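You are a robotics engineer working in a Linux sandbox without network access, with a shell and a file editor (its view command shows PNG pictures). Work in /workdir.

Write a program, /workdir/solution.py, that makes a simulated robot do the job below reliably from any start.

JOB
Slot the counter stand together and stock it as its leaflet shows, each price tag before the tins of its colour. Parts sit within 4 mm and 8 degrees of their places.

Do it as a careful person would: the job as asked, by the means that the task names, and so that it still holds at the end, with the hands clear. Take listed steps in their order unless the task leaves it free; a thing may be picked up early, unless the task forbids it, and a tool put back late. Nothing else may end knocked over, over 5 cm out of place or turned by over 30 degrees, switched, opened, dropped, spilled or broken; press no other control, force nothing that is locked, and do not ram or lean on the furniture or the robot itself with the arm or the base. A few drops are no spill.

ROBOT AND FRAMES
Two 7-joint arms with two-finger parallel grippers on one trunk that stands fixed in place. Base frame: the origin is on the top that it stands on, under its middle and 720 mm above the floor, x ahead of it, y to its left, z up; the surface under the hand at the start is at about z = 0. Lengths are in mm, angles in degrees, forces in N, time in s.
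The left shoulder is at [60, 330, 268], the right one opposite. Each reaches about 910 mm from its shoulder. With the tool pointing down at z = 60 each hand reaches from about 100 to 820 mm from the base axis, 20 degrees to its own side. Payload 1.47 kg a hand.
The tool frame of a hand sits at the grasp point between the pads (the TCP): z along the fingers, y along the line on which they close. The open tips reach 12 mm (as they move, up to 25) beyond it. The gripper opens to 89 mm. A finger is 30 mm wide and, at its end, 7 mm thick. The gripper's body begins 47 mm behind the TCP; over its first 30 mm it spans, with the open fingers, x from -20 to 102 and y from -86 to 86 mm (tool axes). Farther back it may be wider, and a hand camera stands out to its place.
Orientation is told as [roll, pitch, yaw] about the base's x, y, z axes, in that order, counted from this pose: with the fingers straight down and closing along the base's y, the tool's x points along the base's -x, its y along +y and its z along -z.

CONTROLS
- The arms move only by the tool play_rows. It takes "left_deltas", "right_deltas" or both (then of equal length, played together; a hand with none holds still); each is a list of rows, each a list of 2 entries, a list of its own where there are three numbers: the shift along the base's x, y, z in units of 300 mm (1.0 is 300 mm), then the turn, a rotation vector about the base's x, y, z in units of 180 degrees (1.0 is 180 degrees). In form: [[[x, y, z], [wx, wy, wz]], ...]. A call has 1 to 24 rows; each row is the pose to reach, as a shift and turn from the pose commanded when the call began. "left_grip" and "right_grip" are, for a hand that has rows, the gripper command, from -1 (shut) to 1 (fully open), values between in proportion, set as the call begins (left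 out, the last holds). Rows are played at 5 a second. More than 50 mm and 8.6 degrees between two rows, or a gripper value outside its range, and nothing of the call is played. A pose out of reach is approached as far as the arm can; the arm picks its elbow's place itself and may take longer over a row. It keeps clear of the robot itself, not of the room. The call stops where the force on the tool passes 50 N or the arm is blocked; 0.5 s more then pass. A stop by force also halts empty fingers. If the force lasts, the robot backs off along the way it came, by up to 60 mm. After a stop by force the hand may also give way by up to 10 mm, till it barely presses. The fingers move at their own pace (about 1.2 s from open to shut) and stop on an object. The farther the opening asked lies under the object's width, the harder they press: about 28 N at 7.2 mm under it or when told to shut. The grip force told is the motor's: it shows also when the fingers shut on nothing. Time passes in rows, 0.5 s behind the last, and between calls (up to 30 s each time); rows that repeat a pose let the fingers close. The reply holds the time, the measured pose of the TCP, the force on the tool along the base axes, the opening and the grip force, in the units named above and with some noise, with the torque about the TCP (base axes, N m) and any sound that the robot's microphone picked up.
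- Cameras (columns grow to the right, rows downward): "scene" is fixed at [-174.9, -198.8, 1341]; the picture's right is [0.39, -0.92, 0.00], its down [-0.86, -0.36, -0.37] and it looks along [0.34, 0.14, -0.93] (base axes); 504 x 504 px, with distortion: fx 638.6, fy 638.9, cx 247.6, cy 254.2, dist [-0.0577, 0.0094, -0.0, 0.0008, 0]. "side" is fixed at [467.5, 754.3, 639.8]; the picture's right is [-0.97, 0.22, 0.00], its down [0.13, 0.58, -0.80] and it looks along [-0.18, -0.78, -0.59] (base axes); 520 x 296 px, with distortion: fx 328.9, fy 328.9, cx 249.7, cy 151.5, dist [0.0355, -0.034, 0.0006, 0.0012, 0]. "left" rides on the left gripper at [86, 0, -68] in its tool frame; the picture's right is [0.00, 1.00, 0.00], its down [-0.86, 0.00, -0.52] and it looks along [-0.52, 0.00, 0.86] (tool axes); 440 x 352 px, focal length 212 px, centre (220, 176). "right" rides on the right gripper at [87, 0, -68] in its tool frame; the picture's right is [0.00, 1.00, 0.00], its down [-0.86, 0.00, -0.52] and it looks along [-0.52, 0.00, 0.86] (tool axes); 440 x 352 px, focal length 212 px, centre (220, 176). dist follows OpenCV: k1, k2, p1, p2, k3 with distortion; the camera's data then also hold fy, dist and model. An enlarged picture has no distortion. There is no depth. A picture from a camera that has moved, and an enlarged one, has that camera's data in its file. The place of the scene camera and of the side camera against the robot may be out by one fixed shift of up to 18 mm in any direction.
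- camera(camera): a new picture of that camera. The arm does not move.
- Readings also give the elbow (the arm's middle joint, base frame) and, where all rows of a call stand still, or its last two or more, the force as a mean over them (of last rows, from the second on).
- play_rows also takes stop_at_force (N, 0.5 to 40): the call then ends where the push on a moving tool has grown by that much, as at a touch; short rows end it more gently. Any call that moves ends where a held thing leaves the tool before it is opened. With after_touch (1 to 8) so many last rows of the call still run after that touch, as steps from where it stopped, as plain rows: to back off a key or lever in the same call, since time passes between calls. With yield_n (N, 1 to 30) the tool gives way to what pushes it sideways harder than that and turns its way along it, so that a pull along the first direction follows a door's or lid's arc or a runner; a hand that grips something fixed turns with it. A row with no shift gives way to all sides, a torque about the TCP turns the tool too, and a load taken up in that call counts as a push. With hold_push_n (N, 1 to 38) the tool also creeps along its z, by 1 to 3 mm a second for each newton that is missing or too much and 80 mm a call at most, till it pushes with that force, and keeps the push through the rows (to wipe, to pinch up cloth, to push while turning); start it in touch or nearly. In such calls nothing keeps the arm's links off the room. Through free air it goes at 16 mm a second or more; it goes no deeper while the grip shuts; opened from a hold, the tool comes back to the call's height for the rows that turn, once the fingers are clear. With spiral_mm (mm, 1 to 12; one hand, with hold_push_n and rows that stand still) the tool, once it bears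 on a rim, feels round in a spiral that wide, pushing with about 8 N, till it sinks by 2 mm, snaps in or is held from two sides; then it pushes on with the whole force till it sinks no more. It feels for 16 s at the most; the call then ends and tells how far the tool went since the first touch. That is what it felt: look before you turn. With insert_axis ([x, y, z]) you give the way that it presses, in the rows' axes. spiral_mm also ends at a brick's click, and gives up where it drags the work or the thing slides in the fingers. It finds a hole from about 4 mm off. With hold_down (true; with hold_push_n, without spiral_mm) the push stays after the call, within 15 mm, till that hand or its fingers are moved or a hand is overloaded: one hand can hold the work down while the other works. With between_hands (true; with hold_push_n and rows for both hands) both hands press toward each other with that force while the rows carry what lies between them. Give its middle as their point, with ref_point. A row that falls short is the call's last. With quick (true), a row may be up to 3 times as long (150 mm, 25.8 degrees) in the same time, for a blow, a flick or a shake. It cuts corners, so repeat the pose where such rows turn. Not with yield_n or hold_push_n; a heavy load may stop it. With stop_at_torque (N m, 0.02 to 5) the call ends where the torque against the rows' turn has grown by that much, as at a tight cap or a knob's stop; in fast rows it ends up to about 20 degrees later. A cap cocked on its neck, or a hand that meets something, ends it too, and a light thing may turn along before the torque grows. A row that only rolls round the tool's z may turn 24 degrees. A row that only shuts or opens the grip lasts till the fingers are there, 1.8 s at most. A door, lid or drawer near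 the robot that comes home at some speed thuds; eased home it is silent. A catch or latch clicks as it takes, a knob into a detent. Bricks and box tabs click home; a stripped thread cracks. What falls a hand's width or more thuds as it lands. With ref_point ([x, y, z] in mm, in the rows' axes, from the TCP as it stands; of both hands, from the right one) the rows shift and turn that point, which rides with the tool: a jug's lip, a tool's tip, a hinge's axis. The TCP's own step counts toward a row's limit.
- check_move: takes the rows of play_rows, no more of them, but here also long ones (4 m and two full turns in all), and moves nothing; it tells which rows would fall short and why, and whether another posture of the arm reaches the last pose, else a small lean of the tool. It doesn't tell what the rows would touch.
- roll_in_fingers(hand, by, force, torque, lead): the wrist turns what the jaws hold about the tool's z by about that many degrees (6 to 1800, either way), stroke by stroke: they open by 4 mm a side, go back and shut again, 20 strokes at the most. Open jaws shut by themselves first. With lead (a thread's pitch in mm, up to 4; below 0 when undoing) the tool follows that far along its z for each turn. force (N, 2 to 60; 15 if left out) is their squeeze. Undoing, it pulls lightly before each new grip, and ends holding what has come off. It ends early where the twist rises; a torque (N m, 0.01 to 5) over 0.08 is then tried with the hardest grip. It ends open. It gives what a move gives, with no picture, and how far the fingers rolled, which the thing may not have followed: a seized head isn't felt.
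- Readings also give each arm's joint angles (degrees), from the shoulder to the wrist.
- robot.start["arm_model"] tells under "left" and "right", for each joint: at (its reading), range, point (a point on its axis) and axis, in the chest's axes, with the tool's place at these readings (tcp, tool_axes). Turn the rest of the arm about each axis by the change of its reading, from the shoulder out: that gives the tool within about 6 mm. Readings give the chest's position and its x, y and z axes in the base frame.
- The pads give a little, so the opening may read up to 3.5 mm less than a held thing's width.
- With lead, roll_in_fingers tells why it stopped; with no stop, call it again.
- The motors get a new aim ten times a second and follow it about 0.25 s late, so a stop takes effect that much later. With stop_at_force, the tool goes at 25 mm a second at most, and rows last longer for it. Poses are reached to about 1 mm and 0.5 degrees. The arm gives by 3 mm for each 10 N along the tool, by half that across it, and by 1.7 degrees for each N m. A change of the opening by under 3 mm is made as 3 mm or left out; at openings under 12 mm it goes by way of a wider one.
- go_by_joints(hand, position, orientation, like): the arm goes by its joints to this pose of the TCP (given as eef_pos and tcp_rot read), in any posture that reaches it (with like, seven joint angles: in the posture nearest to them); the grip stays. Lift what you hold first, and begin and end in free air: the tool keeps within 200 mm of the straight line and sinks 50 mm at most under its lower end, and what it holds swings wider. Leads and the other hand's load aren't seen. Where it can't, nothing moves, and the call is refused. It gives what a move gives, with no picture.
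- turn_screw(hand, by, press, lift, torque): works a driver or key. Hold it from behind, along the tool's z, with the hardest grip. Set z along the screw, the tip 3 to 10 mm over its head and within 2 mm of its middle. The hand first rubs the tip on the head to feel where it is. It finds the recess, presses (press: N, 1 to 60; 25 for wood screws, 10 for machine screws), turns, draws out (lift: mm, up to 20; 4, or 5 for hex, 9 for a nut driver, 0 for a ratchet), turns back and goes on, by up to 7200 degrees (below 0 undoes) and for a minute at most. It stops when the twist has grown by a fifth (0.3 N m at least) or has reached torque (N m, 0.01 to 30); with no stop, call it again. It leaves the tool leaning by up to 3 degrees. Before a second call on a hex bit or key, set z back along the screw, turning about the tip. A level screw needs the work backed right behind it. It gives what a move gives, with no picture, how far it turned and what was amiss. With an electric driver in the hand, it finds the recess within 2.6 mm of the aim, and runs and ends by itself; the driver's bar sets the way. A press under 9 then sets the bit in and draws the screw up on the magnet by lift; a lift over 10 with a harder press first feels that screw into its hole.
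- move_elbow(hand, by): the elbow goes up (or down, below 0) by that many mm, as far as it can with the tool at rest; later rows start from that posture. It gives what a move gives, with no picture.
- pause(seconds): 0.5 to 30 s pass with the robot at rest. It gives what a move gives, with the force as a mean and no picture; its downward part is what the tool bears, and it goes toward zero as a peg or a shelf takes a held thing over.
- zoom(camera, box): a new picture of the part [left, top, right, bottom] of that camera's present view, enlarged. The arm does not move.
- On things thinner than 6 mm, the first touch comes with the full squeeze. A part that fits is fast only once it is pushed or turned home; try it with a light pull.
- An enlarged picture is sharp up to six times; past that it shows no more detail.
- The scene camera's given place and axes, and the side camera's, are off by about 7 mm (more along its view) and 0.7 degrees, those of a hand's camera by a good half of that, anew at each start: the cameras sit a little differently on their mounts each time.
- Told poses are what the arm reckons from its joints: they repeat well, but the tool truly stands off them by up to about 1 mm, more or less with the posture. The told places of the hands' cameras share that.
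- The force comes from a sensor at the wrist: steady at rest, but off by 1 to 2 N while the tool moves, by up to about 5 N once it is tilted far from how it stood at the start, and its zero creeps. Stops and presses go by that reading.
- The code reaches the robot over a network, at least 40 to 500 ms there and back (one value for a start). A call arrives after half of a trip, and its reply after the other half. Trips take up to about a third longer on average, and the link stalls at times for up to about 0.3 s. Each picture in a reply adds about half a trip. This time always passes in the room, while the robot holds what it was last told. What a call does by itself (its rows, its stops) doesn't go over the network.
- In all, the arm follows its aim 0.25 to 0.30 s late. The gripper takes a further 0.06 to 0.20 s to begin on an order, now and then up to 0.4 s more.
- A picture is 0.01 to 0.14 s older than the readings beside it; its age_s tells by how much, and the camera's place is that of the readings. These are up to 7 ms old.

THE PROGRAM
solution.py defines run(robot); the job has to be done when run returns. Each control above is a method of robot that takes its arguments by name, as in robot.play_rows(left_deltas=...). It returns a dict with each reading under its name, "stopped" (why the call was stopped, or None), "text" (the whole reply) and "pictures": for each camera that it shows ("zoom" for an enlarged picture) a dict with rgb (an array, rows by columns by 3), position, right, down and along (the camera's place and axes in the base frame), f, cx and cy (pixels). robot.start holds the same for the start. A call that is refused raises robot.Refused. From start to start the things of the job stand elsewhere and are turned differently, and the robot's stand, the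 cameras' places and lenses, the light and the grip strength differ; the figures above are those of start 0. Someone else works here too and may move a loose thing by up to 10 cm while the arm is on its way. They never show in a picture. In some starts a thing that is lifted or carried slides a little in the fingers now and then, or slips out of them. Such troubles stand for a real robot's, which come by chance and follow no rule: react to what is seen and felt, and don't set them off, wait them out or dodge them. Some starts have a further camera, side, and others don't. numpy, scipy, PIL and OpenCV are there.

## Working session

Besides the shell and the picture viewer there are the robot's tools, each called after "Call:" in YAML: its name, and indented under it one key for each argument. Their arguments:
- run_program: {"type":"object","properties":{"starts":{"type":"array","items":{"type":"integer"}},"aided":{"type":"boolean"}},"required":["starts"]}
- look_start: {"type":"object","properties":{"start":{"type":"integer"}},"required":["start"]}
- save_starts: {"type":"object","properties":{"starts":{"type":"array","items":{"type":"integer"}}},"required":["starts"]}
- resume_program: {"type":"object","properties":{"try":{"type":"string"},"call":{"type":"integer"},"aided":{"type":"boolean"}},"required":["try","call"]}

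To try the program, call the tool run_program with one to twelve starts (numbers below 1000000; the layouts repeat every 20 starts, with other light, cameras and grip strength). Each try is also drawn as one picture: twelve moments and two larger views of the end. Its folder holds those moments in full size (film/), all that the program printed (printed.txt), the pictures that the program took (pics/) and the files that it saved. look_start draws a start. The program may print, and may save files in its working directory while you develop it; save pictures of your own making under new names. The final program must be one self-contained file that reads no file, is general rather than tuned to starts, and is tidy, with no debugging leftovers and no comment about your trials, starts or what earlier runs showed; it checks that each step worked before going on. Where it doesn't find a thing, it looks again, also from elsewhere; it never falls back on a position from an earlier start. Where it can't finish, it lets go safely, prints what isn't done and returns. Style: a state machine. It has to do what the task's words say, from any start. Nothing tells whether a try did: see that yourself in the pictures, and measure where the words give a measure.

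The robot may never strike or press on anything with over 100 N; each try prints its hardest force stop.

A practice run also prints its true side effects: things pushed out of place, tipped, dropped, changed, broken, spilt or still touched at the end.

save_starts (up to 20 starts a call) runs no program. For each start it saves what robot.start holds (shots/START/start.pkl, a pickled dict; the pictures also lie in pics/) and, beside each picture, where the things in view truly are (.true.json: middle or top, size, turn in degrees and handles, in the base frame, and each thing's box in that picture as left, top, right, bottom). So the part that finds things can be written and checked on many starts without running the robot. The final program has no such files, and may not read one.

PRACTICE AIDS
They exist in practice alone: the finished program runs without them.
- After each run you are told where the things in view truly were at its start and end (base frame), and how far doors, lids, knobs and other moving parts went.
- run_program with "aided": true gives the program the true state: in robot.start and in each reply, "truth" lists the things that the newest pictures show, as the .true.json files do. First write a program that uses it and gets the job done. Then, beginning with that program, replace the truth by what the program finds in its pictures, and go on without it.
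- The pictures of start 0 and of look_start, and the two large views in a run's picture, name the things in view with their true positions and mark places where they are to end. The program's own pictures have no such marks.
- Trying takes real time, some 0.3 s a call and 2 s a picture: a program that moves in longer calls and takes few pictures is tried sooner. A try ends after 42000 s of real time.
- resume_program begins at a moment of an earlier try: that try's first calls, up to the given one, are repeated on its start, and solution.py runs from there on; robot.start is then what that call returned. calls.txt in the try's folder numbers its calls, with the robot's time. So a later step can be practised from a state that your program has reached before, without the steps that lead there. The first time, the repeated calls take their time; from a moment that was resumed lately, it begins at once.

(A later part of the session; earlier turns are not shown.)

View /workdir/my/scenes12.png

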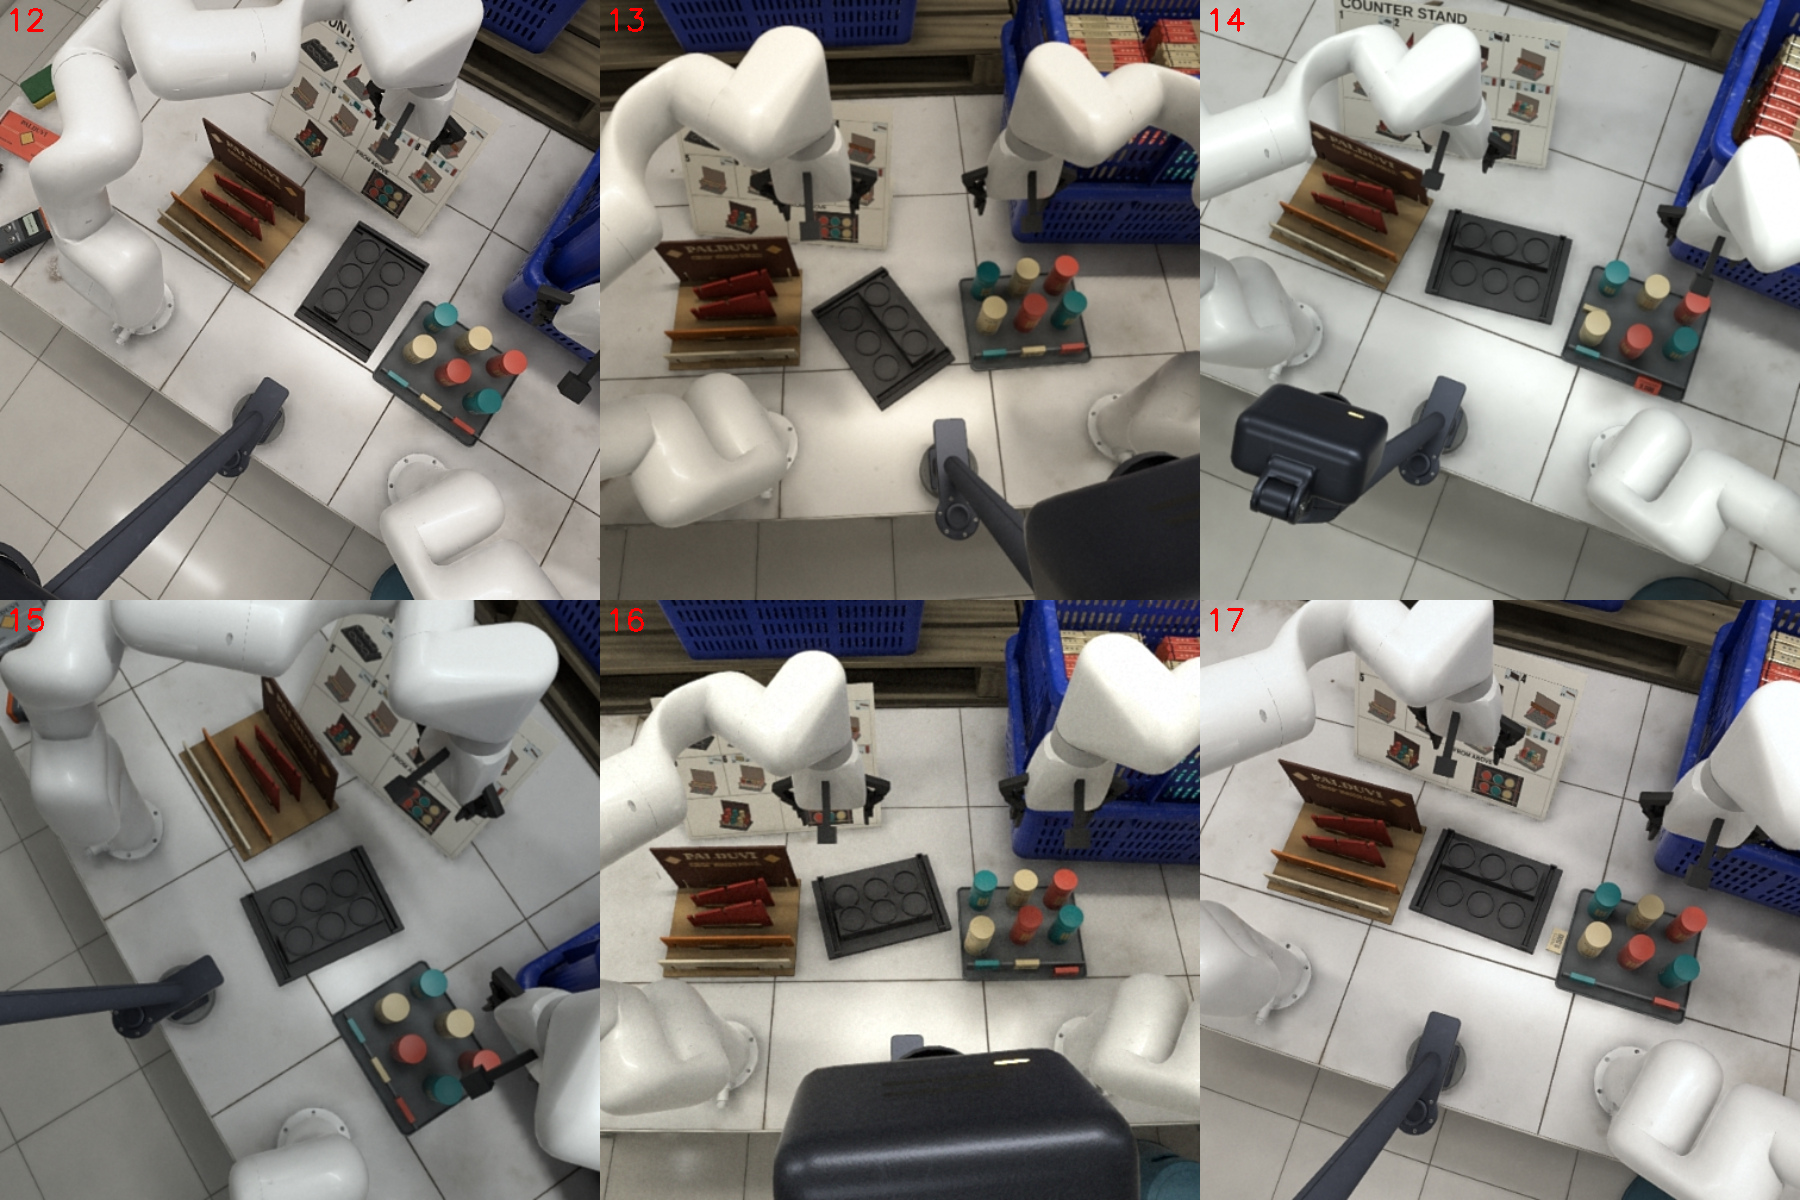

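```bash
cd /workdir; python3 -c "
import json,glob
for i in range(20):
    T={}
    for f in glob.glob(f'shots/{i}/pics/*.true.json'):
        for t in json.load(open(f))['things']:
            k=(t['name'],tuple(t['centre']))
            if k not in T: T[k]=t
    for k,t in sorted(T.items()):
        if 'tag' in t['name'] and t['foot_top_z']!=[12,39]:
            t.pop('box'); print(i,list(t.values()))
"
```

```text
1 ['pandan price tag', [344.0, -151.0, 14.0], [44.0, 10.0, 27.0], -10.0, 0, [0.0, 27.0]]
3 ['vanilla price tag', [295.0, -188.0, 5.0], [44.0, 10.0, 27.0], -178.0, 90, [0.0, 10.0]]
4 ['pandan price tag', [297.0, -137.0, 5.0], [44.0, 10.0, 27.0], -154.0, 90, [0.0, 10.0]]
5 ['vanilla price tag', [233.0, -392.0, 18.0], [44.0, 10.0, 27.0], 100.0, 0, [4.0, 31.0]]
7 ['vanilla price tag', [227.0, -358.0, 18.0], [44.0, 10.0, 27.0], 88.0, 0, [4.0, 31.0]]
8 ['pandan price tag', [211.0, -256.0, 19.0], [44.0, 10.0, 27.0], -6.0, 29, [1.0, 37.0]]
8 ['strawberry price tag', [203.0, -442.0, 24.0], [44.0, 10.0, 27.0], 114.0, 5, [9.0, 39.0]]
10 ['pandan price tag', [306.0, -137.0, 5.0], [44.0, 10.0, 27.0], 174.0, 90, [0.0, 10.0]]
10 ['strawberry price tag', [204.0, -291.0, 18.0], [44.0, 10.0, 27.0], 91.0, 0, [4.0, 31.0]]
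10 ['vanilla price tag', [238.0, -292.0, 18.0], [44.0, 10.0, 27.0], 91.0, 0, [4.0, 31.0]]
11 ['pandan price tag', [146.0, -138.0, 10.0], [44.0, 10.0, 27.0], -128.0, 116, [0.0, 21.0]]
14 ['strawberry price tag', [205.0, -329.0, 17.0], [44.0, 10.0, 27.0], -90.0, 44, [4.0, 30.0]]
14 ['vanilla price tag', [302.0, -192.0, 18.0], [44.0, 10.0, 27.0], -89.0, 0, [4.0, 31.0]]
16 ['strawberry price tag', [206.0, -305.0, 18.0], [44.0, 10.0, 27.0], -88.0, 0, [4.0, 31.0]]
17 ['vanilla price tag', [269.0, -145.0, 5.0], [44.0, 10.0, 27.0], -5.0, 90, [0.0, 10.0]]
18 ['pandan price tag', [211.0, -176.0, 22.0], [44.0, 10.0, 27.0], 83.0, 12, [4.0, 40.0]]
```

```bash
cd /workdir; mkdir -p dev; cat > dev/xbase.py <<'EOF'
import numpy as np, pickle, cv2, time
from scipy.spatial.transform import Rotation as Rot
R0=np.diag([-1.,1,-1])
def rpy(r=0,p=0,y=0): return Rot.from_euler('xyz',[r,p,y],degrees=True).as_matrix()@R0
class X:
    def __init__(s,robot):
        s.r=robot; s.last=robot.start; s.n=0
    def pose(s,h): return np.array(s.last[h+'_eef_pos'],float), rpy(*s.last[h+'_tcp_rot'])
    def move(s,h,p,R=None,grip=None,step=45,**kw):
        for it in range(5):
            p0,Ra=s.pose(h)
            if R is None: R=Ra
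            d=np.array(p,float)-p0; w=Rot.from_matrix(R@Ra.T).as_rotvec(degrees=True)
            n=int(max(1,np.ceil(np.linalg.norm(d)/step),np.ceil(np.linalg.norm(w)/8)))
            rows=[[list(d*k/n/300),list(w*k/n/180)] for k in range(1,min(n,24)+1)]
            a={h+'_deltas':rows}
            if grip is not None: a[h+'_grip']=grip
            s.last=s.r.play_rows(**a,**kw)
            if s.last['stopped']: print('STOP',s.last['stopped']); break
            if n<=24: break
        return s.last
    def save(s,name,rep,key):
        pickle.dump((rep['pictures'][key],rep.get('truth')),open(name+'.pkl','wb'))
        cv2.imwrite(name+'.png',rep['pictures'][key]['rgb'][:,:,::-1])
    def cam(s,c,name): s.save(name,s.r.camera(camera=c),c)
    def zoom(s,c,box,name): s.save(name,s.r.zoom(camera=c,box=box),'zoom')
EOF
cat dev/xbase.py > solution.py; cat >> solution.py <<'EOF'
def run(robot):
    x=X(robot)
    r=x.move('left',[400,140,330],rpy(0,-15,0))
    print(r['text'],list(r),list(r['pictures']))
    x.cam('left','a')
    r=robot.zoom(camera='left',box=[0,0,440,352]); print(r['text'],{k:(v if k!='rgb' else v.shape) for k,v in r['pictures']['zoom'].items()})
    x.save('b',r,'zoom')
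    r=robot.zoom(camera='left',box=[100,100,220,220]); print(r['text'],{k:(v if k!='rgb' else v.shape) for k,v in r['pictures']['zoom'].items()})
    x.save('c',r,'zoom')
    x.move('left',[200,480,400],rpy(0,0,0))
    x.cam('scene','s')
    for i,b in enumerate([[140,0,350,180],[145,20,250,100],[240,40,345,120],[140,70,245,160],[225,95,330,185],[50,110,200,260],[165,180,310,310],[280,230,420,370]]):
        x.zoom('scene',b,f's{i}')
EOF
```

```text
(no output)
```

Call:
run_program:
  starts: [0]
  aided: true

```text
start 0: the program ran to its end; ended at 6 s after 14 calls; force stops 0; side effects: none; picture: runs/002_start0/film.png
truly, at the start (base frame, mm): stand foot middle [317.0, -1.0, 27.0], turned -88.0 degrees; sloping side board middle [318.0, 286.0, 65.0], turned -89.0 degrees; sloping side board middle [362.0, 287.0, 65.0], turned -89.0 degrees; low front board middle [230.0, 285.0, 28.0], turned -89.0 degrees; middle board middle [274.0, 286.0, 32.0], turned -89.0 degrees; header board middle [406.0, 288.0, 86.0], turned -89.0 degrees; strawberry price tag middle [216.0, -348.0, 26.0], turned -91.0 degrees; strawberry wafer tin middle [284.0, -273.0, 52.0], turned -91.0 degrees; strawberry wafer tin middle [358.0, -350.0, 52.0], turned -91.0 degrees; pandan price tag middle [218.0, -196.0, 26.0], turned -91.0 degrees; pandan wafer tin middle [283.0, -349.0, 52.0], turned -91.0 degrees; pandan wafer tin middle [360.0, -198.0, 52.0], turned -91.0 degrees; vanilla price tag middle [217.0, -272.0, 26.0], turned -91.0 degrees; vanilla wafer tin middle [285.0, -197.0, 52.0], turned -91.0 degrees; vanilla wafer tin middle [359.0, -274.0, 52.0], turned -91.0 degrees; strawberry wafer multipack middle [501.0, -406.0, 257.0], turned 87.0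 degrees
truly, at the end (base frame, mm): stand foot middle [317.0, -1.0, 27.0], turned -88.0 degrees; sloping side board middle [318.0, 286.0, 65.0], turned -89.0 degrees; sloping side board middle [362.0, 287.0, 65.0], turned -89.0 degrees; low front board middle [230.0, 285.0, 28.0], turned -89.0 degrees; middle board middle [274.0, 286.0, 32.0], turned -89.0 degrees; header board middle [406.0, 288.0, 86.0], turned -89.0 degrees; strawberry price tag middle [216.0, -348.0, 26.0], turned -91.0 degrees; strawberry wafer tin middle [284.0, -273.0, 52.0], turned -91.0 degrees; strawberry wafer tin middle [358.0, -350.0, 52.0], turned -91.0 degrees; pandan price tag middle [218.0, -196.0, 26.0], turned -91.0 degrees; pandan wafer tin middle [283.0, -349.0, 52.0], turned -91.0 degrees; pandan wafer tin middle [360.0, -198.0, 52.0], turned -91.0 degrees; vanilla price tag middle [217.0, -272.0, 26.0], turned -91.0 degrees; vanilla wafer tin middle [285.0, -197.0, 52.0], turned -91.0 degrees; vanilla wafer tin middle [359.0, -274.0, 52.0], turned -91.0 degrees; strawberry wafer multipack middle [501.0, -406.0, 257.0], turned 87.0 degrees
time_s: 2.0
left_eef_pos: [400.7, 139.4, 329.8]
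left_tcp_rot: [-0.2, -14.8, 0.0]
left_ft_force: [-0.3, 0.2, 0.0]
left_ft_torque: [-0.03, -0.04, -0.01]
left_finger_gap: 88.9
left_gripper_force: 0.1
left_joint angles: [21.7, -28.1, 9.5, 130.4, -3.1, 64.5, -148.5]
left_elbow: [-28.9, 356.0, 550.9]
right_eef_pos: [354.4, -297.1, 355.8]
right_tcp_rot: [-0.1, 0.0, 0.0]
right_ft_force: [0.1, 0.0, 0.1]
right_ft_torque: [-0.01, 0.02, 0.01]
right_finger_gap: 88.9
right_gripper_force: 0.1
right_joint angles: [56.5, -44.4, -31.3, 126.0, -21.5, 93.7, -148.4]
right_elbow: [-12.9, -488.9, 509.1]
left joints allow a turn about the tool's z of: [30.0, -360.0]
chest position: [0.1, -0.0, 267.9]
chest axes: [[1.0, 0.0, 0.0], [0.0, 1.0, 0.0], [0.0, 0.0, 1.0]] ['stopped', 'text', 'time_s', 'left_eef_pos', 'left_tcp_rot', 'left_ft_force', 'left_ft_torque', 'left_finger_gap', 'left_gripper_force', 'left_joint angles', 'left_elbow', 'right_eef_pos', 'right_tcp_rot', 'right_ft_force', 'right_ft_torque', 'right_finger_gap', 'right_gripper_force', 'right_joint angles', 'right_elbow', "left joints allow a turn about the tool's z of", 'chest position', 'chest axes', 'truth', 'pictures'] []
1.00 times; it has an f, cx and cy of its own {'position': array([300.4, 140. , 373.7]), 'right': array([ 0.0022,  1.    , -0.0031]), 'down': array([6.954e-01, 7.000e-04, 7.188e-01]), 'along': array([ 0.7188, -0.0037, -0.6953]), 'f': 212.4, 'cx': 220.0, 'cy': 176.0, 'age_s': 0.027, 'rgb': (352, 440, 3)}
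2.93 times; it has an f, cx and cy of its own {'position': array([300.4, 140. , 373.7]), 'right': array([ 0.0022,  1.    , -0.0031]), 'down': array([6.954e-01, 7.000e-04, 7.187e-01]), 'along': array([ 0.7187, -0.0037, -0.6954]), 'f': 623.2, 'cx': 396.0, 'cy': 222.9, 'age_s': 0.034, 'rgb': (352, 440, 3)}
```

```bash
cd /workdir; ls -R runs/002_start0; cat runs/002_start0/calls.txt; cat > dev/mont.py <<'EOF'
import sys,cv2,numpy as np
out=sys.argv[1]; cols=int(sys.argv[2]); sc=float(sys.argv[3]); fs=sys.argv[4:]
ims=[]
for f in fs:
    im=cv2.imread(f); im=cv2.resize(im,None,fx=sc,fy=sc,interpolation=cv2.INTER_CUBIC if sc>1 else cv2.INTER_AREA)
    cv2.putText(im,'/'.join(f.split('/')[-2:])[:-4],(3,12),0,0.4,(0,0,255),1); ims.append(im)
h=max(i.shape[0] for i in ims); w=max(i.shape[1] for i in ims)
rows=(len(ims)+cols-1)//cols
M=np.zeros((rows*h,cols*w,3),np.uint8)
for k,i in enumerate(ims): M[k//cols*h:k//cols*h+i.shape[0],k%cols*w:k%cols*w+i.shape[1]]=i
cv2.imwrite(out,M)
EOF
python3 dev/mont.py my/m.png 3 1.2 $(find runs/002_start0 -name 's[0-7].png' | sort)
```

```text
runs/002_start0:
a.pkl
a.png
b.pkl
b.png
c.pkl
c.png
calls.txt
film
film.png
pics
printed.txt
s.pkl
s.png
s0.pkl
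s0.png
s1.pkl
s1.png
s2.pkl
s2.png
s3.pkl
s3.png
s4.pkl
s4.png
s5.pkl
s5.png
s6.pkl
s6.png
s7.pkl
s7.png
solution.py

runs/002_start0/film:
00_0s.png
01_0s.png
02_0s.png
03_5s.png
04_5s.png
05_5s.png
06_5s.png
07_5s.png
08_5s.png
09_6s.png
10_6s.png
11_6s.png

runs/002_start0/pics:
000_left.json
000_left.png
000_right.json
000_right.png
000_scene.json
000_scene.png
000_side.json
000_side.png
002_left.json
002_left.png
003_zoom.json
003_zoom.png
004_zoom.json
004_zoom.png
006_scene.json
006_scene.png
007_zoom.json
007_zoom.png
008_zoom.json
008_zoom.png
009_zoom.json
009_zoom.png
010_zoom.json
010_zoom.png
011_zoom.json
011_zoom.png
012_zoom.json
012_zoom.png
013_zoom.json
013_zoom.png
014_zoom.json
014_zoom.png
1 2.0 s play_rows
2 2.0 s camera
3 2.2 s zoom
4 2.3 s zoom
5 4.9 s play_rows
6 5.0 s camera
7 5.2 s zoom
8 5.3 s zoom
9 5.5 s zoom
10 5.6 s zoom
11 5.8 s zoom
12 5.9 s zoom
13 6.0 s zoom
14 6.2 s zoom
```

View /workdir/my/m.png

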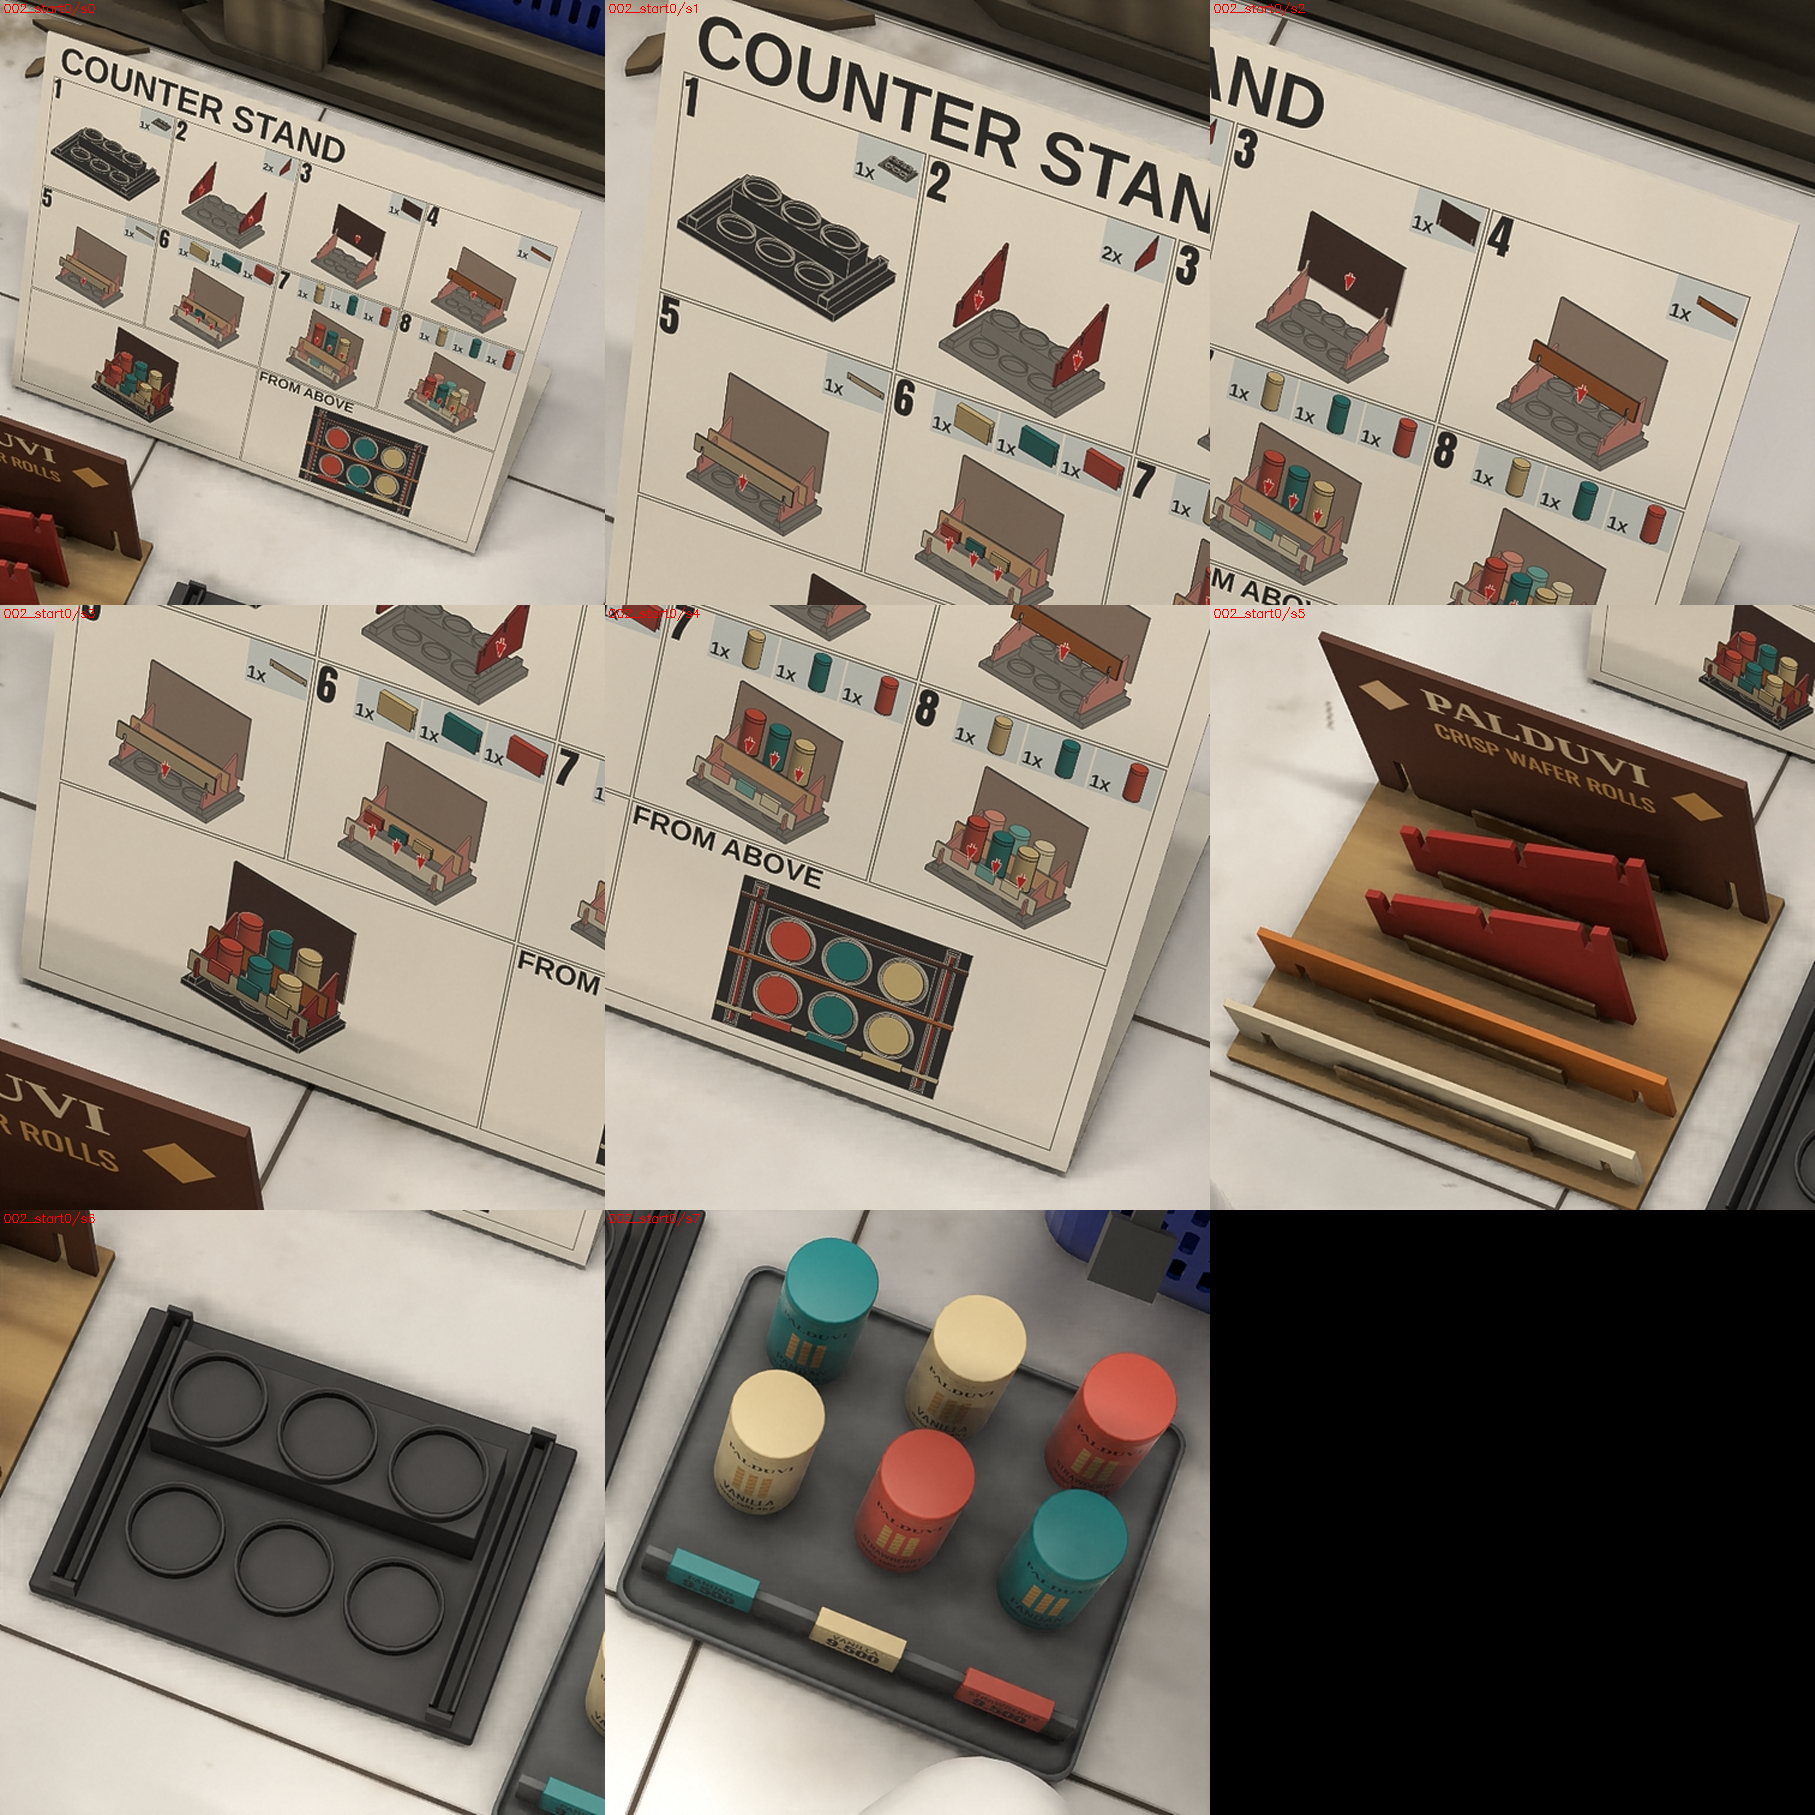

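View /workdir/runs/002_start0/film.png

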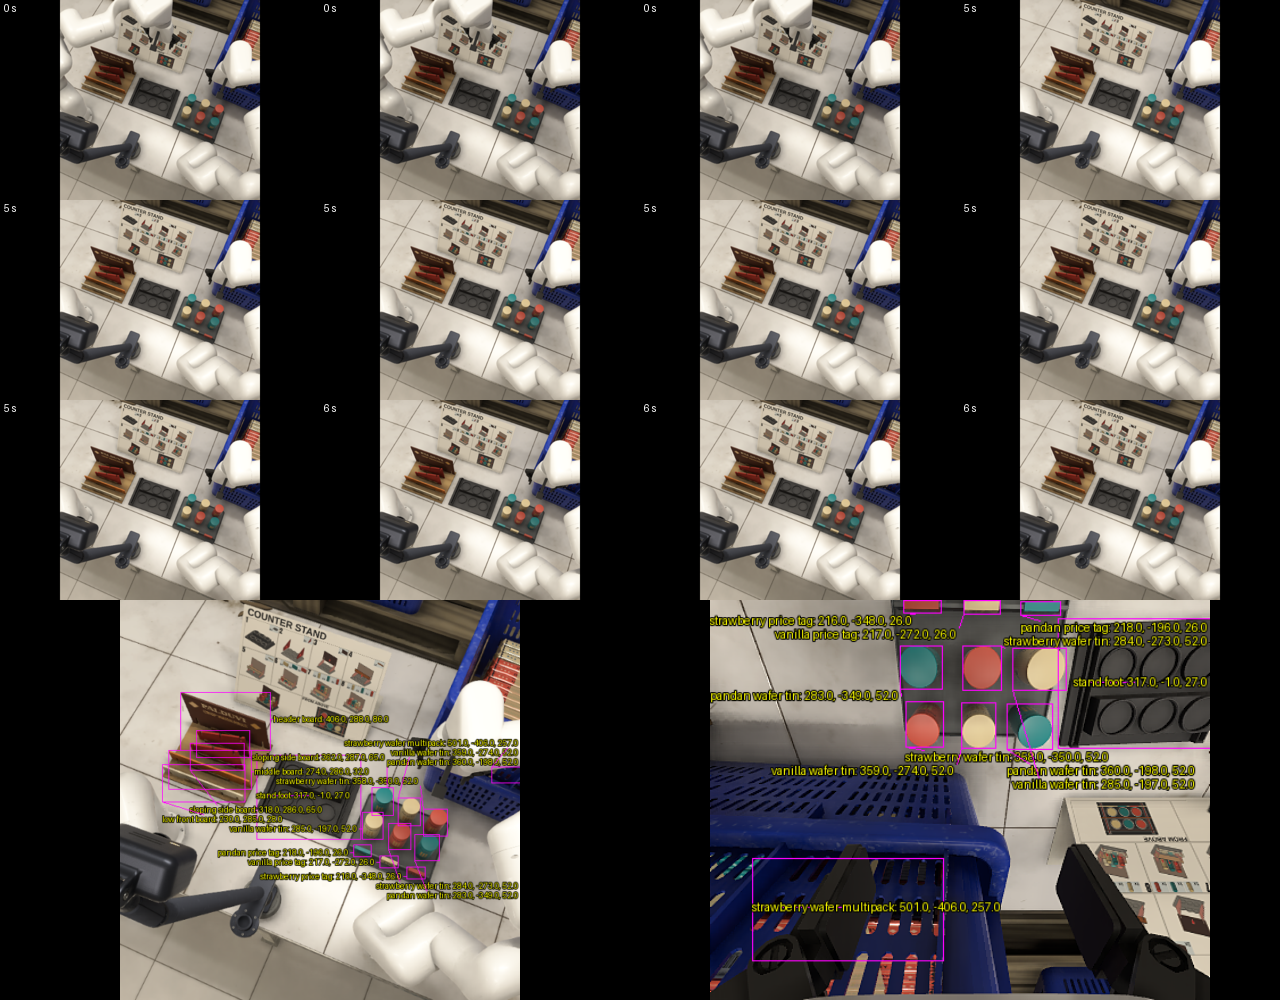

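```bash
cd /workdir; python3 -c "
import pickle
for n in 'a','s':
  p,t=pickle.load(open(f'runs/002_start0/{n}.pkl','rb'))
  print(type(t))
  for x in t: 
    if n=='a' or 'leaf' in x['name']: print(x)
  print([x['name'] for x in t])
"
```

```text
<class 'list'>
{'name': 'stand foot', 'centre': [317.0, -1.0, 27.0], 'size': [250.0, 176.0, 53.0], 'yaw': -88.0, 'tilt': 0, 'foot_top_z': [0.0, 53.0]}
{'name': 'sloping side board', 'centre': [318.0, 286.0, 65.0], 'size': [160.0, 5.0, 114.0], 'yaw': -89.0, 'tilt': 0, 'foot_top_z': [8.0, 122.0]}
{'name': 'sloping side board', 'centre': [362.0, 287.0, 65.0], 'size': [160.0, 5.0, 114.0], 'yaw': -89.0, 'tilt': 0, 'foot_top_z': [8.0, 122.0]}
{'name': 'low front board', 'centre': [230.0, 285.0, 28.0], 'size': [250.0, 5.0, 40.0], 'yaw': -89.0, 'tilt': 0, 'foot_top_z': [8.0, 48.0]}
{'name': 'middle board', 'centre': [274.0, 286.0, 32.0], 'size': [250.0, 5.0, 47.0], 'yaw': -89.0, 'tilt': 0, 'foot_top_z': [8.0, 55.0]}
{'name': 'header board', 'centre': [406.0, 288.0, 86.0], 'size': [250.0, 5.0, 155.0], 'yaw': -89.0, 'tilt': 0, 'foot_top_z': [8.0, 163.0]}
{'name': 'strawberry price tag', 'centre': [216.0, -348.0, 26.0], 'size': [44.0, 10.0, 27.0], 'yaw': -91.0, 'tilt': 0, 'foot_top_z': [12.0, 39.0]}
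{'name': 'strawberry wafer tin', 'centre': [284.0, -273.0, 52.0], 'size': [45.0, 45.0, 95.0], 'yaw': -91.0, 'tilt': 0, 'foot_top_z': [4.0, 99.0]}
{'name': 'strawberry wafer tin', 'centre': [358.0, -350.0, 52.0], 'size': [45.0, 45.0, 95.0], 'yaw': -91.0, 'tilt': 0, 'foot_top_z': [4.0, 99.0]}
{'name': 'pandan price tag', 'centre': [218.0, -196.0, 26.0], 'size': [44.0, 10.0, 27.0], 'yaw': -91.0, 'tilt': 0, 'foot_top_z': [12.0, 39.0]}
{'name': 'pandan wafer tin', 'centre': [283.0, -349.0, 52.0], 'size': [45.0, 45.0, 95.0], 'yaw': -91.0, 'tilt': 0, 'foot_top_z': [4.0, 99.0]}
{'name': 'pandan wafer tin', 'centre': [360.0, -198.0, 52.0], 'size': [45.0, 45.0, 95.0], 'yaw': -91.0, 'tilt': 0, 'foot_top_z': [4.0, 99.0]}
{'name': 'vanilla price tag', 'centre': [217.0, -272.0, 26.0], 'size': [44.0, 10.0, 27.0], 'yaw': -91.0, 'tilt': 0, 'foot_top_z': [12.0, 39.0]}
{'name': 'vanilla wafer tin', 'centre': [285.0, -197.0, 52.0], 'size': [45.0, 45.0, 95.0], 'yaw': -91.0, 'tilt': 0, 'foot_top_z': [4.0, 99.0]}
{'name': 'vanilla wafer tin', 'centre': [359.0, -274.0, 52.0], 'size': [45.0, 45.0, 95.0], 'yaw': -91.0, 'tilt': 0, 'foot_top_z': [4.0, 99.0]}
{'name': 'strawberry wafer multipack', 'centre': [501.0, -406.0, 257.0], 'size': [187.0, 65.0, 88.0], 'yaw': 87.0, 'tilt': 0, 'foot_top_z': [213.0, 301.0]}
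['stand foot', 'sloping side board', 'sloping side board', 'low front board', 'middle board', 'header board', 'strawberry price tag', 'strawberry wafer tin', 'strawberry wafer tin', 'pandan price tag', 'pandan wafer tin', 'pandan wafer tin', 'vanilla price tag', 'vanilla wafer tin', 'vanilla wafer tin', 'strawberry wafer multipack']
<class 'list'>
['stand foot', 'sloping side board', 'sloping side board', 'low front board', 'middle board', 'header board', 'strawberry price tag', 'strawberry wafer tin', 'strawberry wafer tin', 'pandan price tag', 'pandan wafer tin', 'pandan wafer tin', 'vanilla price tag', 'vanilla wafer tin', 'vanilla wafer tin', 'strawberry wafer multipack']
```

```bash
cd /workdir; cat >> dev/xbase.py <<'EOF'
    def campose(s,h):
        p,R=s.pose(h)
        C=np.array([[0,1,0],[-0.8559,0,-0.5172],[-0.5172,0,0.8559]])
        return p+R@np.array([86,0,-68.]), C@R.T
    def zat(s,h,P,rad,name):
        c,M=s.campose(h); q=M@(np.array(P,float)-c); u=220+212.4*q[0]/q[2]; v=176+212.4*q[1]/q[2]; r=min(220,max(36.7,212.4*rad/q[2]))
        u=np.clip(u,r,440-r); v=np.clip(v,r*.8,352-r*.8)
        s.zoom(h,[float(a) for a in (u-r,v-r*.8,u+r,v+r*.8)],name)
    def goj(s,h,p,o,like=None):
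        try:
            kw={} if like is None else {'like':like}
            s.last=s.r.go_by_joints(hand=h,position=[float(a) for a in p],orientation=[float(a) for a in o],**kw)
            print(h,p,o,s.last[h+'_eef_pos'],s.last[h+'_tcp_rot'],s.last[h+'_joint angles'],s.last['stopped'],s.last['time_s'])
        except s.r.Refused as e: print('REFUSED',p,o,e)
EOF
cat dev/xbase.py > solution.py; cat >> solution.py <<'EOF'
def run(robot):
    x=X(robot)
    x.move('right',[300,-420,355])
    def shots(tag):
        x.zat('left',[317,0,20],150,tag+'_all')
        for n,P in dict(fl=[240,103,20],bl=[390,108,30],fr=[247,-108,20],br=[397,-102,30]).items():
            x.zat('left',P,35,tag+'_'+n)
    x.move('left',[350,0,300],rpy(0,0,0))
    x.move('left',[330,0,130],rpy(0,15,0)); shots('A')
    x.move('left',[230,20,110],rpy(0,-5,0)); shots('B')
    x.move('left',[320,0,250],rpy(0,0,0))
    x.move('left',[320,0,250],rpy(0,0,90))
    x.move('left',[320,-20,130],rpy(0,0,90)); shots('C')
    x.move('left',[320,0,250],rpy(0,0,90))
    x.move('left',[300,0,250],rpy(0,0,180))
    x.move('left',[350,0,140],rpy(0,0,180)); shots('D')
    print(x.last['text'])
EOF
```

```text
(no output)
```

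Call:
run_program:
  starts: [0]
  aided: true

```text
start 0: the program ran to its end; ended at 20 s after 30 calls; force stops 0; side effects: none; picture: runs/003_start0/film.png
truly, at the start (base frame, mm): stand foot middle [317.0, -1.0, 27.0], turned -88.0 degrees; sloping side board middle [318.0, 286.0, 65.0], turned -89.0 degrees; sloping side board middle [362.0, 287.0, 65.0], turned -89.0 degrees; low front board middle [230.0, 285.0, 28.0], turned -89.0 degrees; middle board middle [274.0, 286.0, 32.0], turned -89.0 degrees; header board middle [406.0, 288.0, 86.0], turned -89.0 degrees; strawberry price tag middle [216.0, -348.0, 26.0], turned -91.0 degrees; strawberry wafer tin middle [284.0, -273.0, 52.0], turned -91.0 degrees; strawberry wafer tin middle [358.0, -350.0, 52.0], turned -91.0 degrees; pandan price tag middle [218.0, -196.0, 26.0], turned -91.0 degrees; pandan wafer tin middle [283.0, -349.0, 52.0], turned -91.0 degrees; pandan wafer tin middle [360.0, -198.0, 52.0], turned -91.0 degrees; vanilla price tag middle [217.0, -272.0, 26.0], turned -91.0 degrees; vanilla wafer tin middle [285.0, -197.0, 52.0], turned -91.0 degrees; vanilla wafer tin middle [359.0, -274.0, 52.0], turned -91.0 degrees; strawberry wafer multipack middle [501.0, -406.0, 257.0], turned 87.0 degrees
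truly, at the end (base frame, mm): stand foot middle [317.0, -1.0, 27.0], turned -88.0 degrees; sloping side board middle [318.0, 286.0, 65.0], turned -89.0 degrees; sloping side board middle [362.0, 287.0, 65.0], turned -89.0 degrees; low front board middle [230.0, 285.0, 28.0], turned -89.0 degrees; middle board middle [274.0, 286.0, 32.0], turned -89.0 degrees; header board middle [406.0, 288.0, 86.0], turned -89.0 degrees; strawberry price tag middle [216.0, -348.0, 26.0], turned -91.0 degrees; strawberry wafer tin middle [284.0, -273.0, 52.0], turned -91.0 degrees; strawberry wafer tin middle [358.0, -350.0, 52.0], turned -91.0 degrees; pandan price tag middle [218.0, -196.0, 26.0], turned -91.0 degrees; pandan wafer tin middle [283.0, -349.0, 52.0], turned -91.0 degrees; pandan wafer tin middle [360.0, -198.0, 52.0], turned -91.0 degrees; vanilla price tag middle [217.0, -272.0, 26.0], turned -91.0 degrees; vanilla wafer tin middle [285.0, -197.0, 52.0], turned -91.0 degrees; vanilla wafer tin middle [359.0, -274.0, 52.0], turned -91.0 degrees; strawberry wafer multipack middle [501.0, -406.0, 257.0], turned 87.0 degrees
time_s: 18.9
left_eef_pos: [349.6, 0.2, 140.0]
left_tcp_rot: [-0.2, -0.4, 179.9]
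left_ft_force: [-0.5, -0.1, 0.2]
left_ft_torque: [0.03, -0.06, -0.01]
left_finger_gap: 88.9
left_gripper_force: 0.0
left_joint angles: [12.2, 1.6, 36.6, 130.9, -1.1, 48.3, 49.4]
left_elbow: [102.0, 289.1, 560.0]
right_eef_pos: [299.8, -420.6, 355.1]
right_tcp_rot: [-0.1, -0.1, 0.0]
right_ft_force: [-0.1, 0.0, 0.2]
right_ft_torque: [0.0, 0.0, 0.01]
right_finger_gap: 88.9
right_gripper_force: 0.1
right_joint angles: [46.8, -60.8, -33.5, 129.2, -30.0, 104.8, -159.5]
right_elbow: [-78.9, -521.1, 449.0]
left joints allow a turn about the tool's z of: [220.0, -120.0]
chest position: [0.1, -0.0, 267.9]
chest axes: [[1.0, 0.0, 0.0], [0.0, 1.0, 0.0], [0.0, 0.0, 1.0]]
```

```bash
cd /workdir; python3 dev/mont.py my/m.png 5 0.9 $(find runs/003_start0 -name '[A-D]_*.png' | sort)
```

```text
(no output)
```

View /workdir/my/m.png

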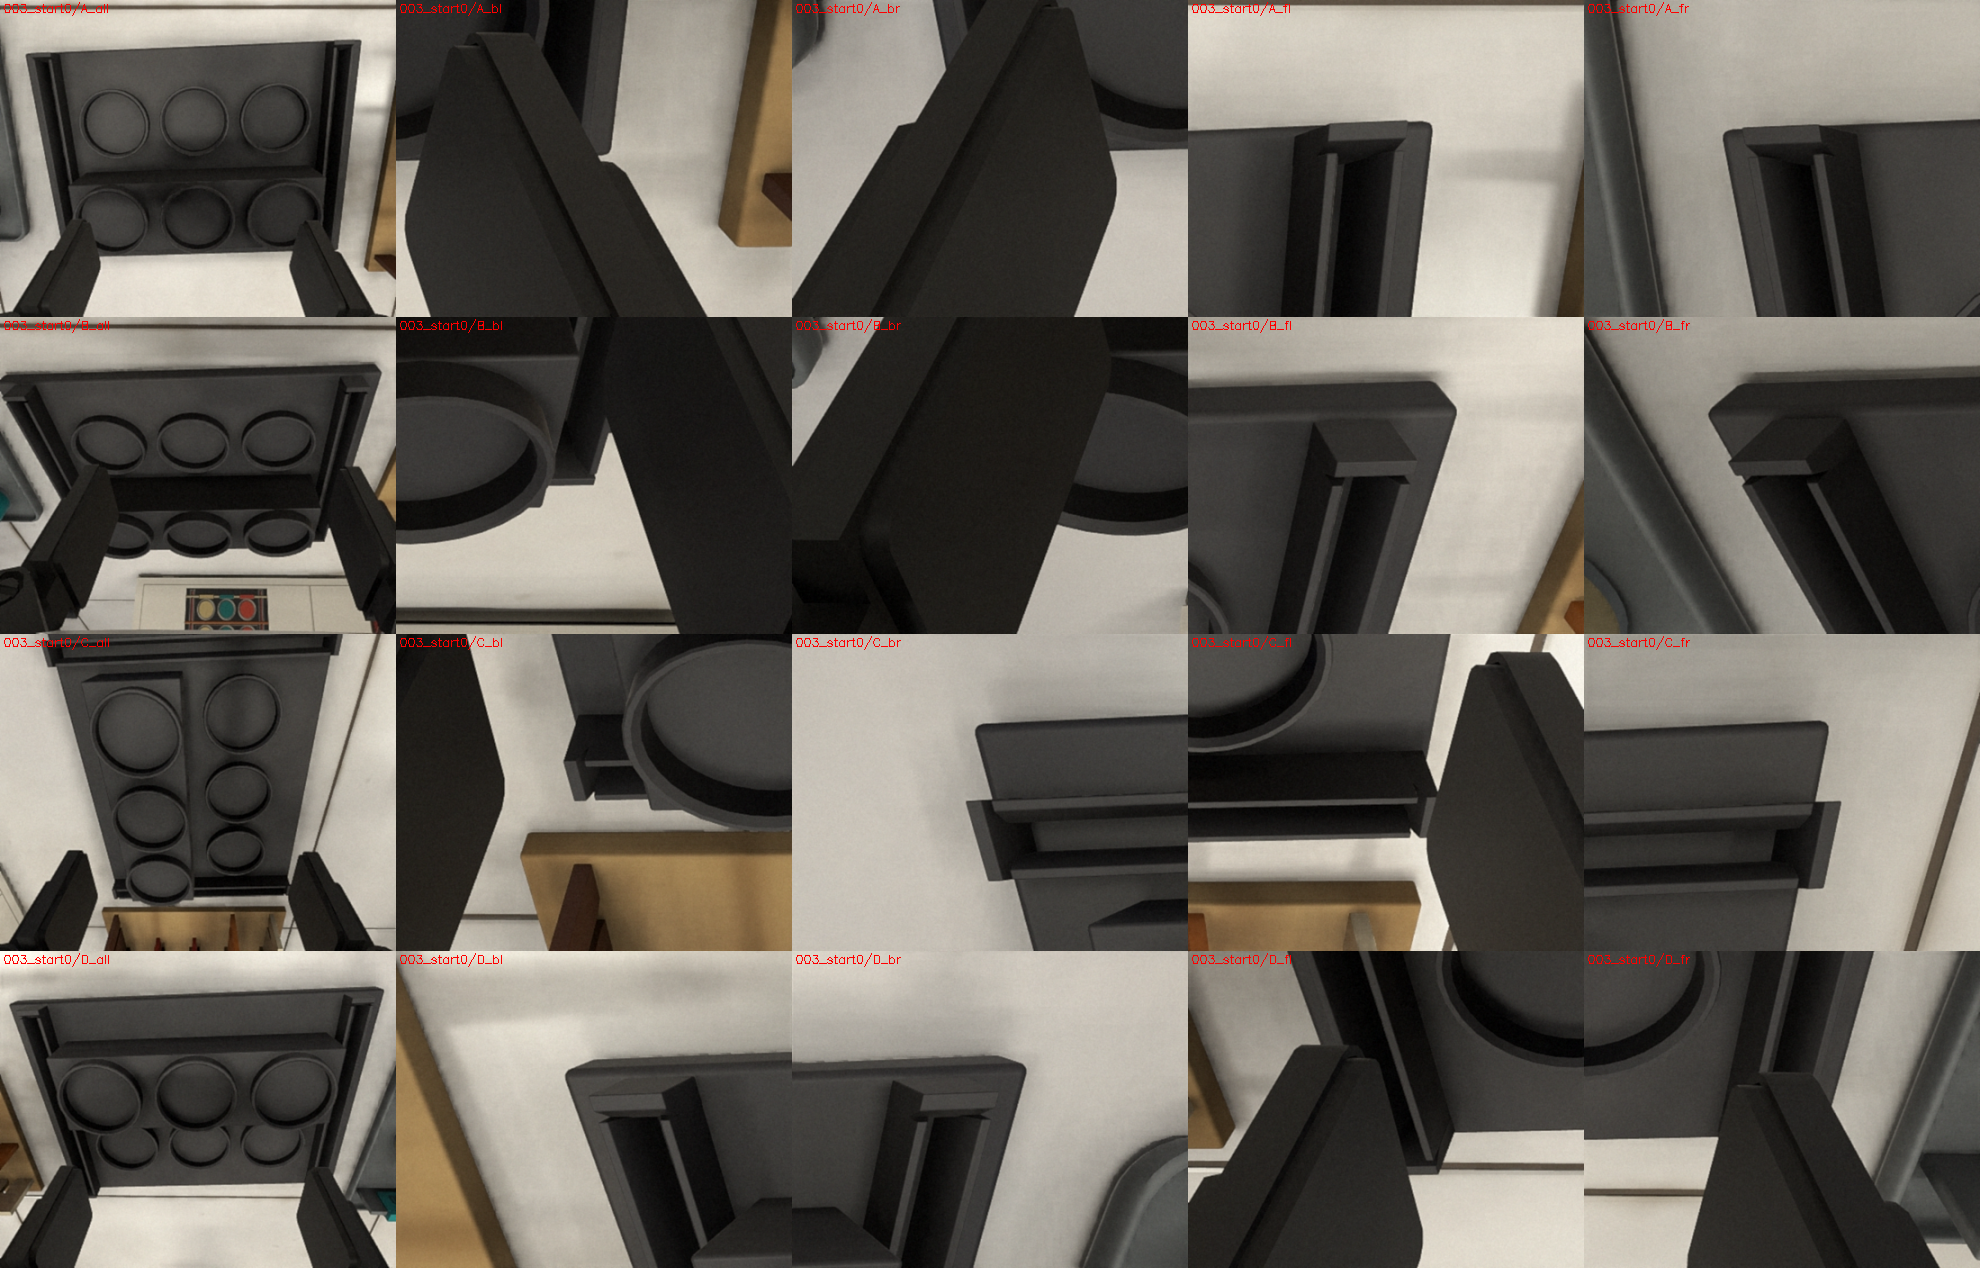

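```bash
cd /workdir; cat dev/xbase.py > solution.py; cat >> solution.py <<'EOF'
def run(robot):
    x=X(robot)
    x.move('right',[300,-300,355])
    x.move('left',[350,100,340],rpy(0,0,91))
    x.move('left',[320,130,130],rpy(0,0,91))
    x.cam('left','R_all')
    for i,X_ in enumerate([230,274,318,406]): x.zat('left',[X_,200,30],40,f'R_{i}')
    x.move('left',[320,130,260],rpy(0,0,91))
    x.goj('right',[200,-100,300],[0,-55,0])
    for n,c,top in (('side',[318,286],90),('front',[230,285],48),('mid',[274,286],55),('head',[406,288],163)):
        x.move('left',[c[0],c[1],260],rpy(0,0,91),grip=-0.4)
        x.move('left',[c[0],c[1],top+30],rpy(0,0,91))
        x.cam('left',n+'_pre')
        r=x.move('left',[c[0],c[1],top-12],rpy(0,0,91),stop_at_force=8)
        print(n,r['left_eef_pos'],r['left_joint angles'],r['left_finger_gap'])
        p=r['left_eef_pos']
        r=x.move('left',p,rpy(0,0,91),grip=-1); print(r['left_finger_gap'],r['left_gripper_force'],r['left_ft_force'])
        r=x.move('left',[c[0],c[1],340],rpy(0,0,91)); print(r['left_finger_gap'],r['left_gripper_force'],r['left_ft_force'],r['left_ft_torque'])
        x.cam('left',n+'_held')
        x.move('left',[420,-60,340],rpy(0,0,91))
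        x.cam('right',n+'_v')
        if n=='side':
            x.zat('right',[420,-60,320],100,n+'_z0')
            x.zat('right',[420,-125,370],35,n+'_z1'); x.zat('right',[420,5,320],35,n+'_z2')
        else:
            x.zat('right',[420,-165,340+12-top+8+20],35,n+'_z1'); x.zat('right',[420,45,340+12-top+8+20],35,n+'_z2')
        x.move('left',[c[0],c[1],340],rpy(0,0,91))
        x.move('left',[p[0],p[1],p[2]+30],rpy(0,0,91))
        x.move('left',p,rpy(0,0,91),stop_at_force=8)
        x.move('left',p,rpy(0,0,91),grip=-0.4)
        x.move('left',[c[0],c[1],260],rpy(0,0,91))
    print(x.last['text'])
EOF
```

```text
(no output)
```

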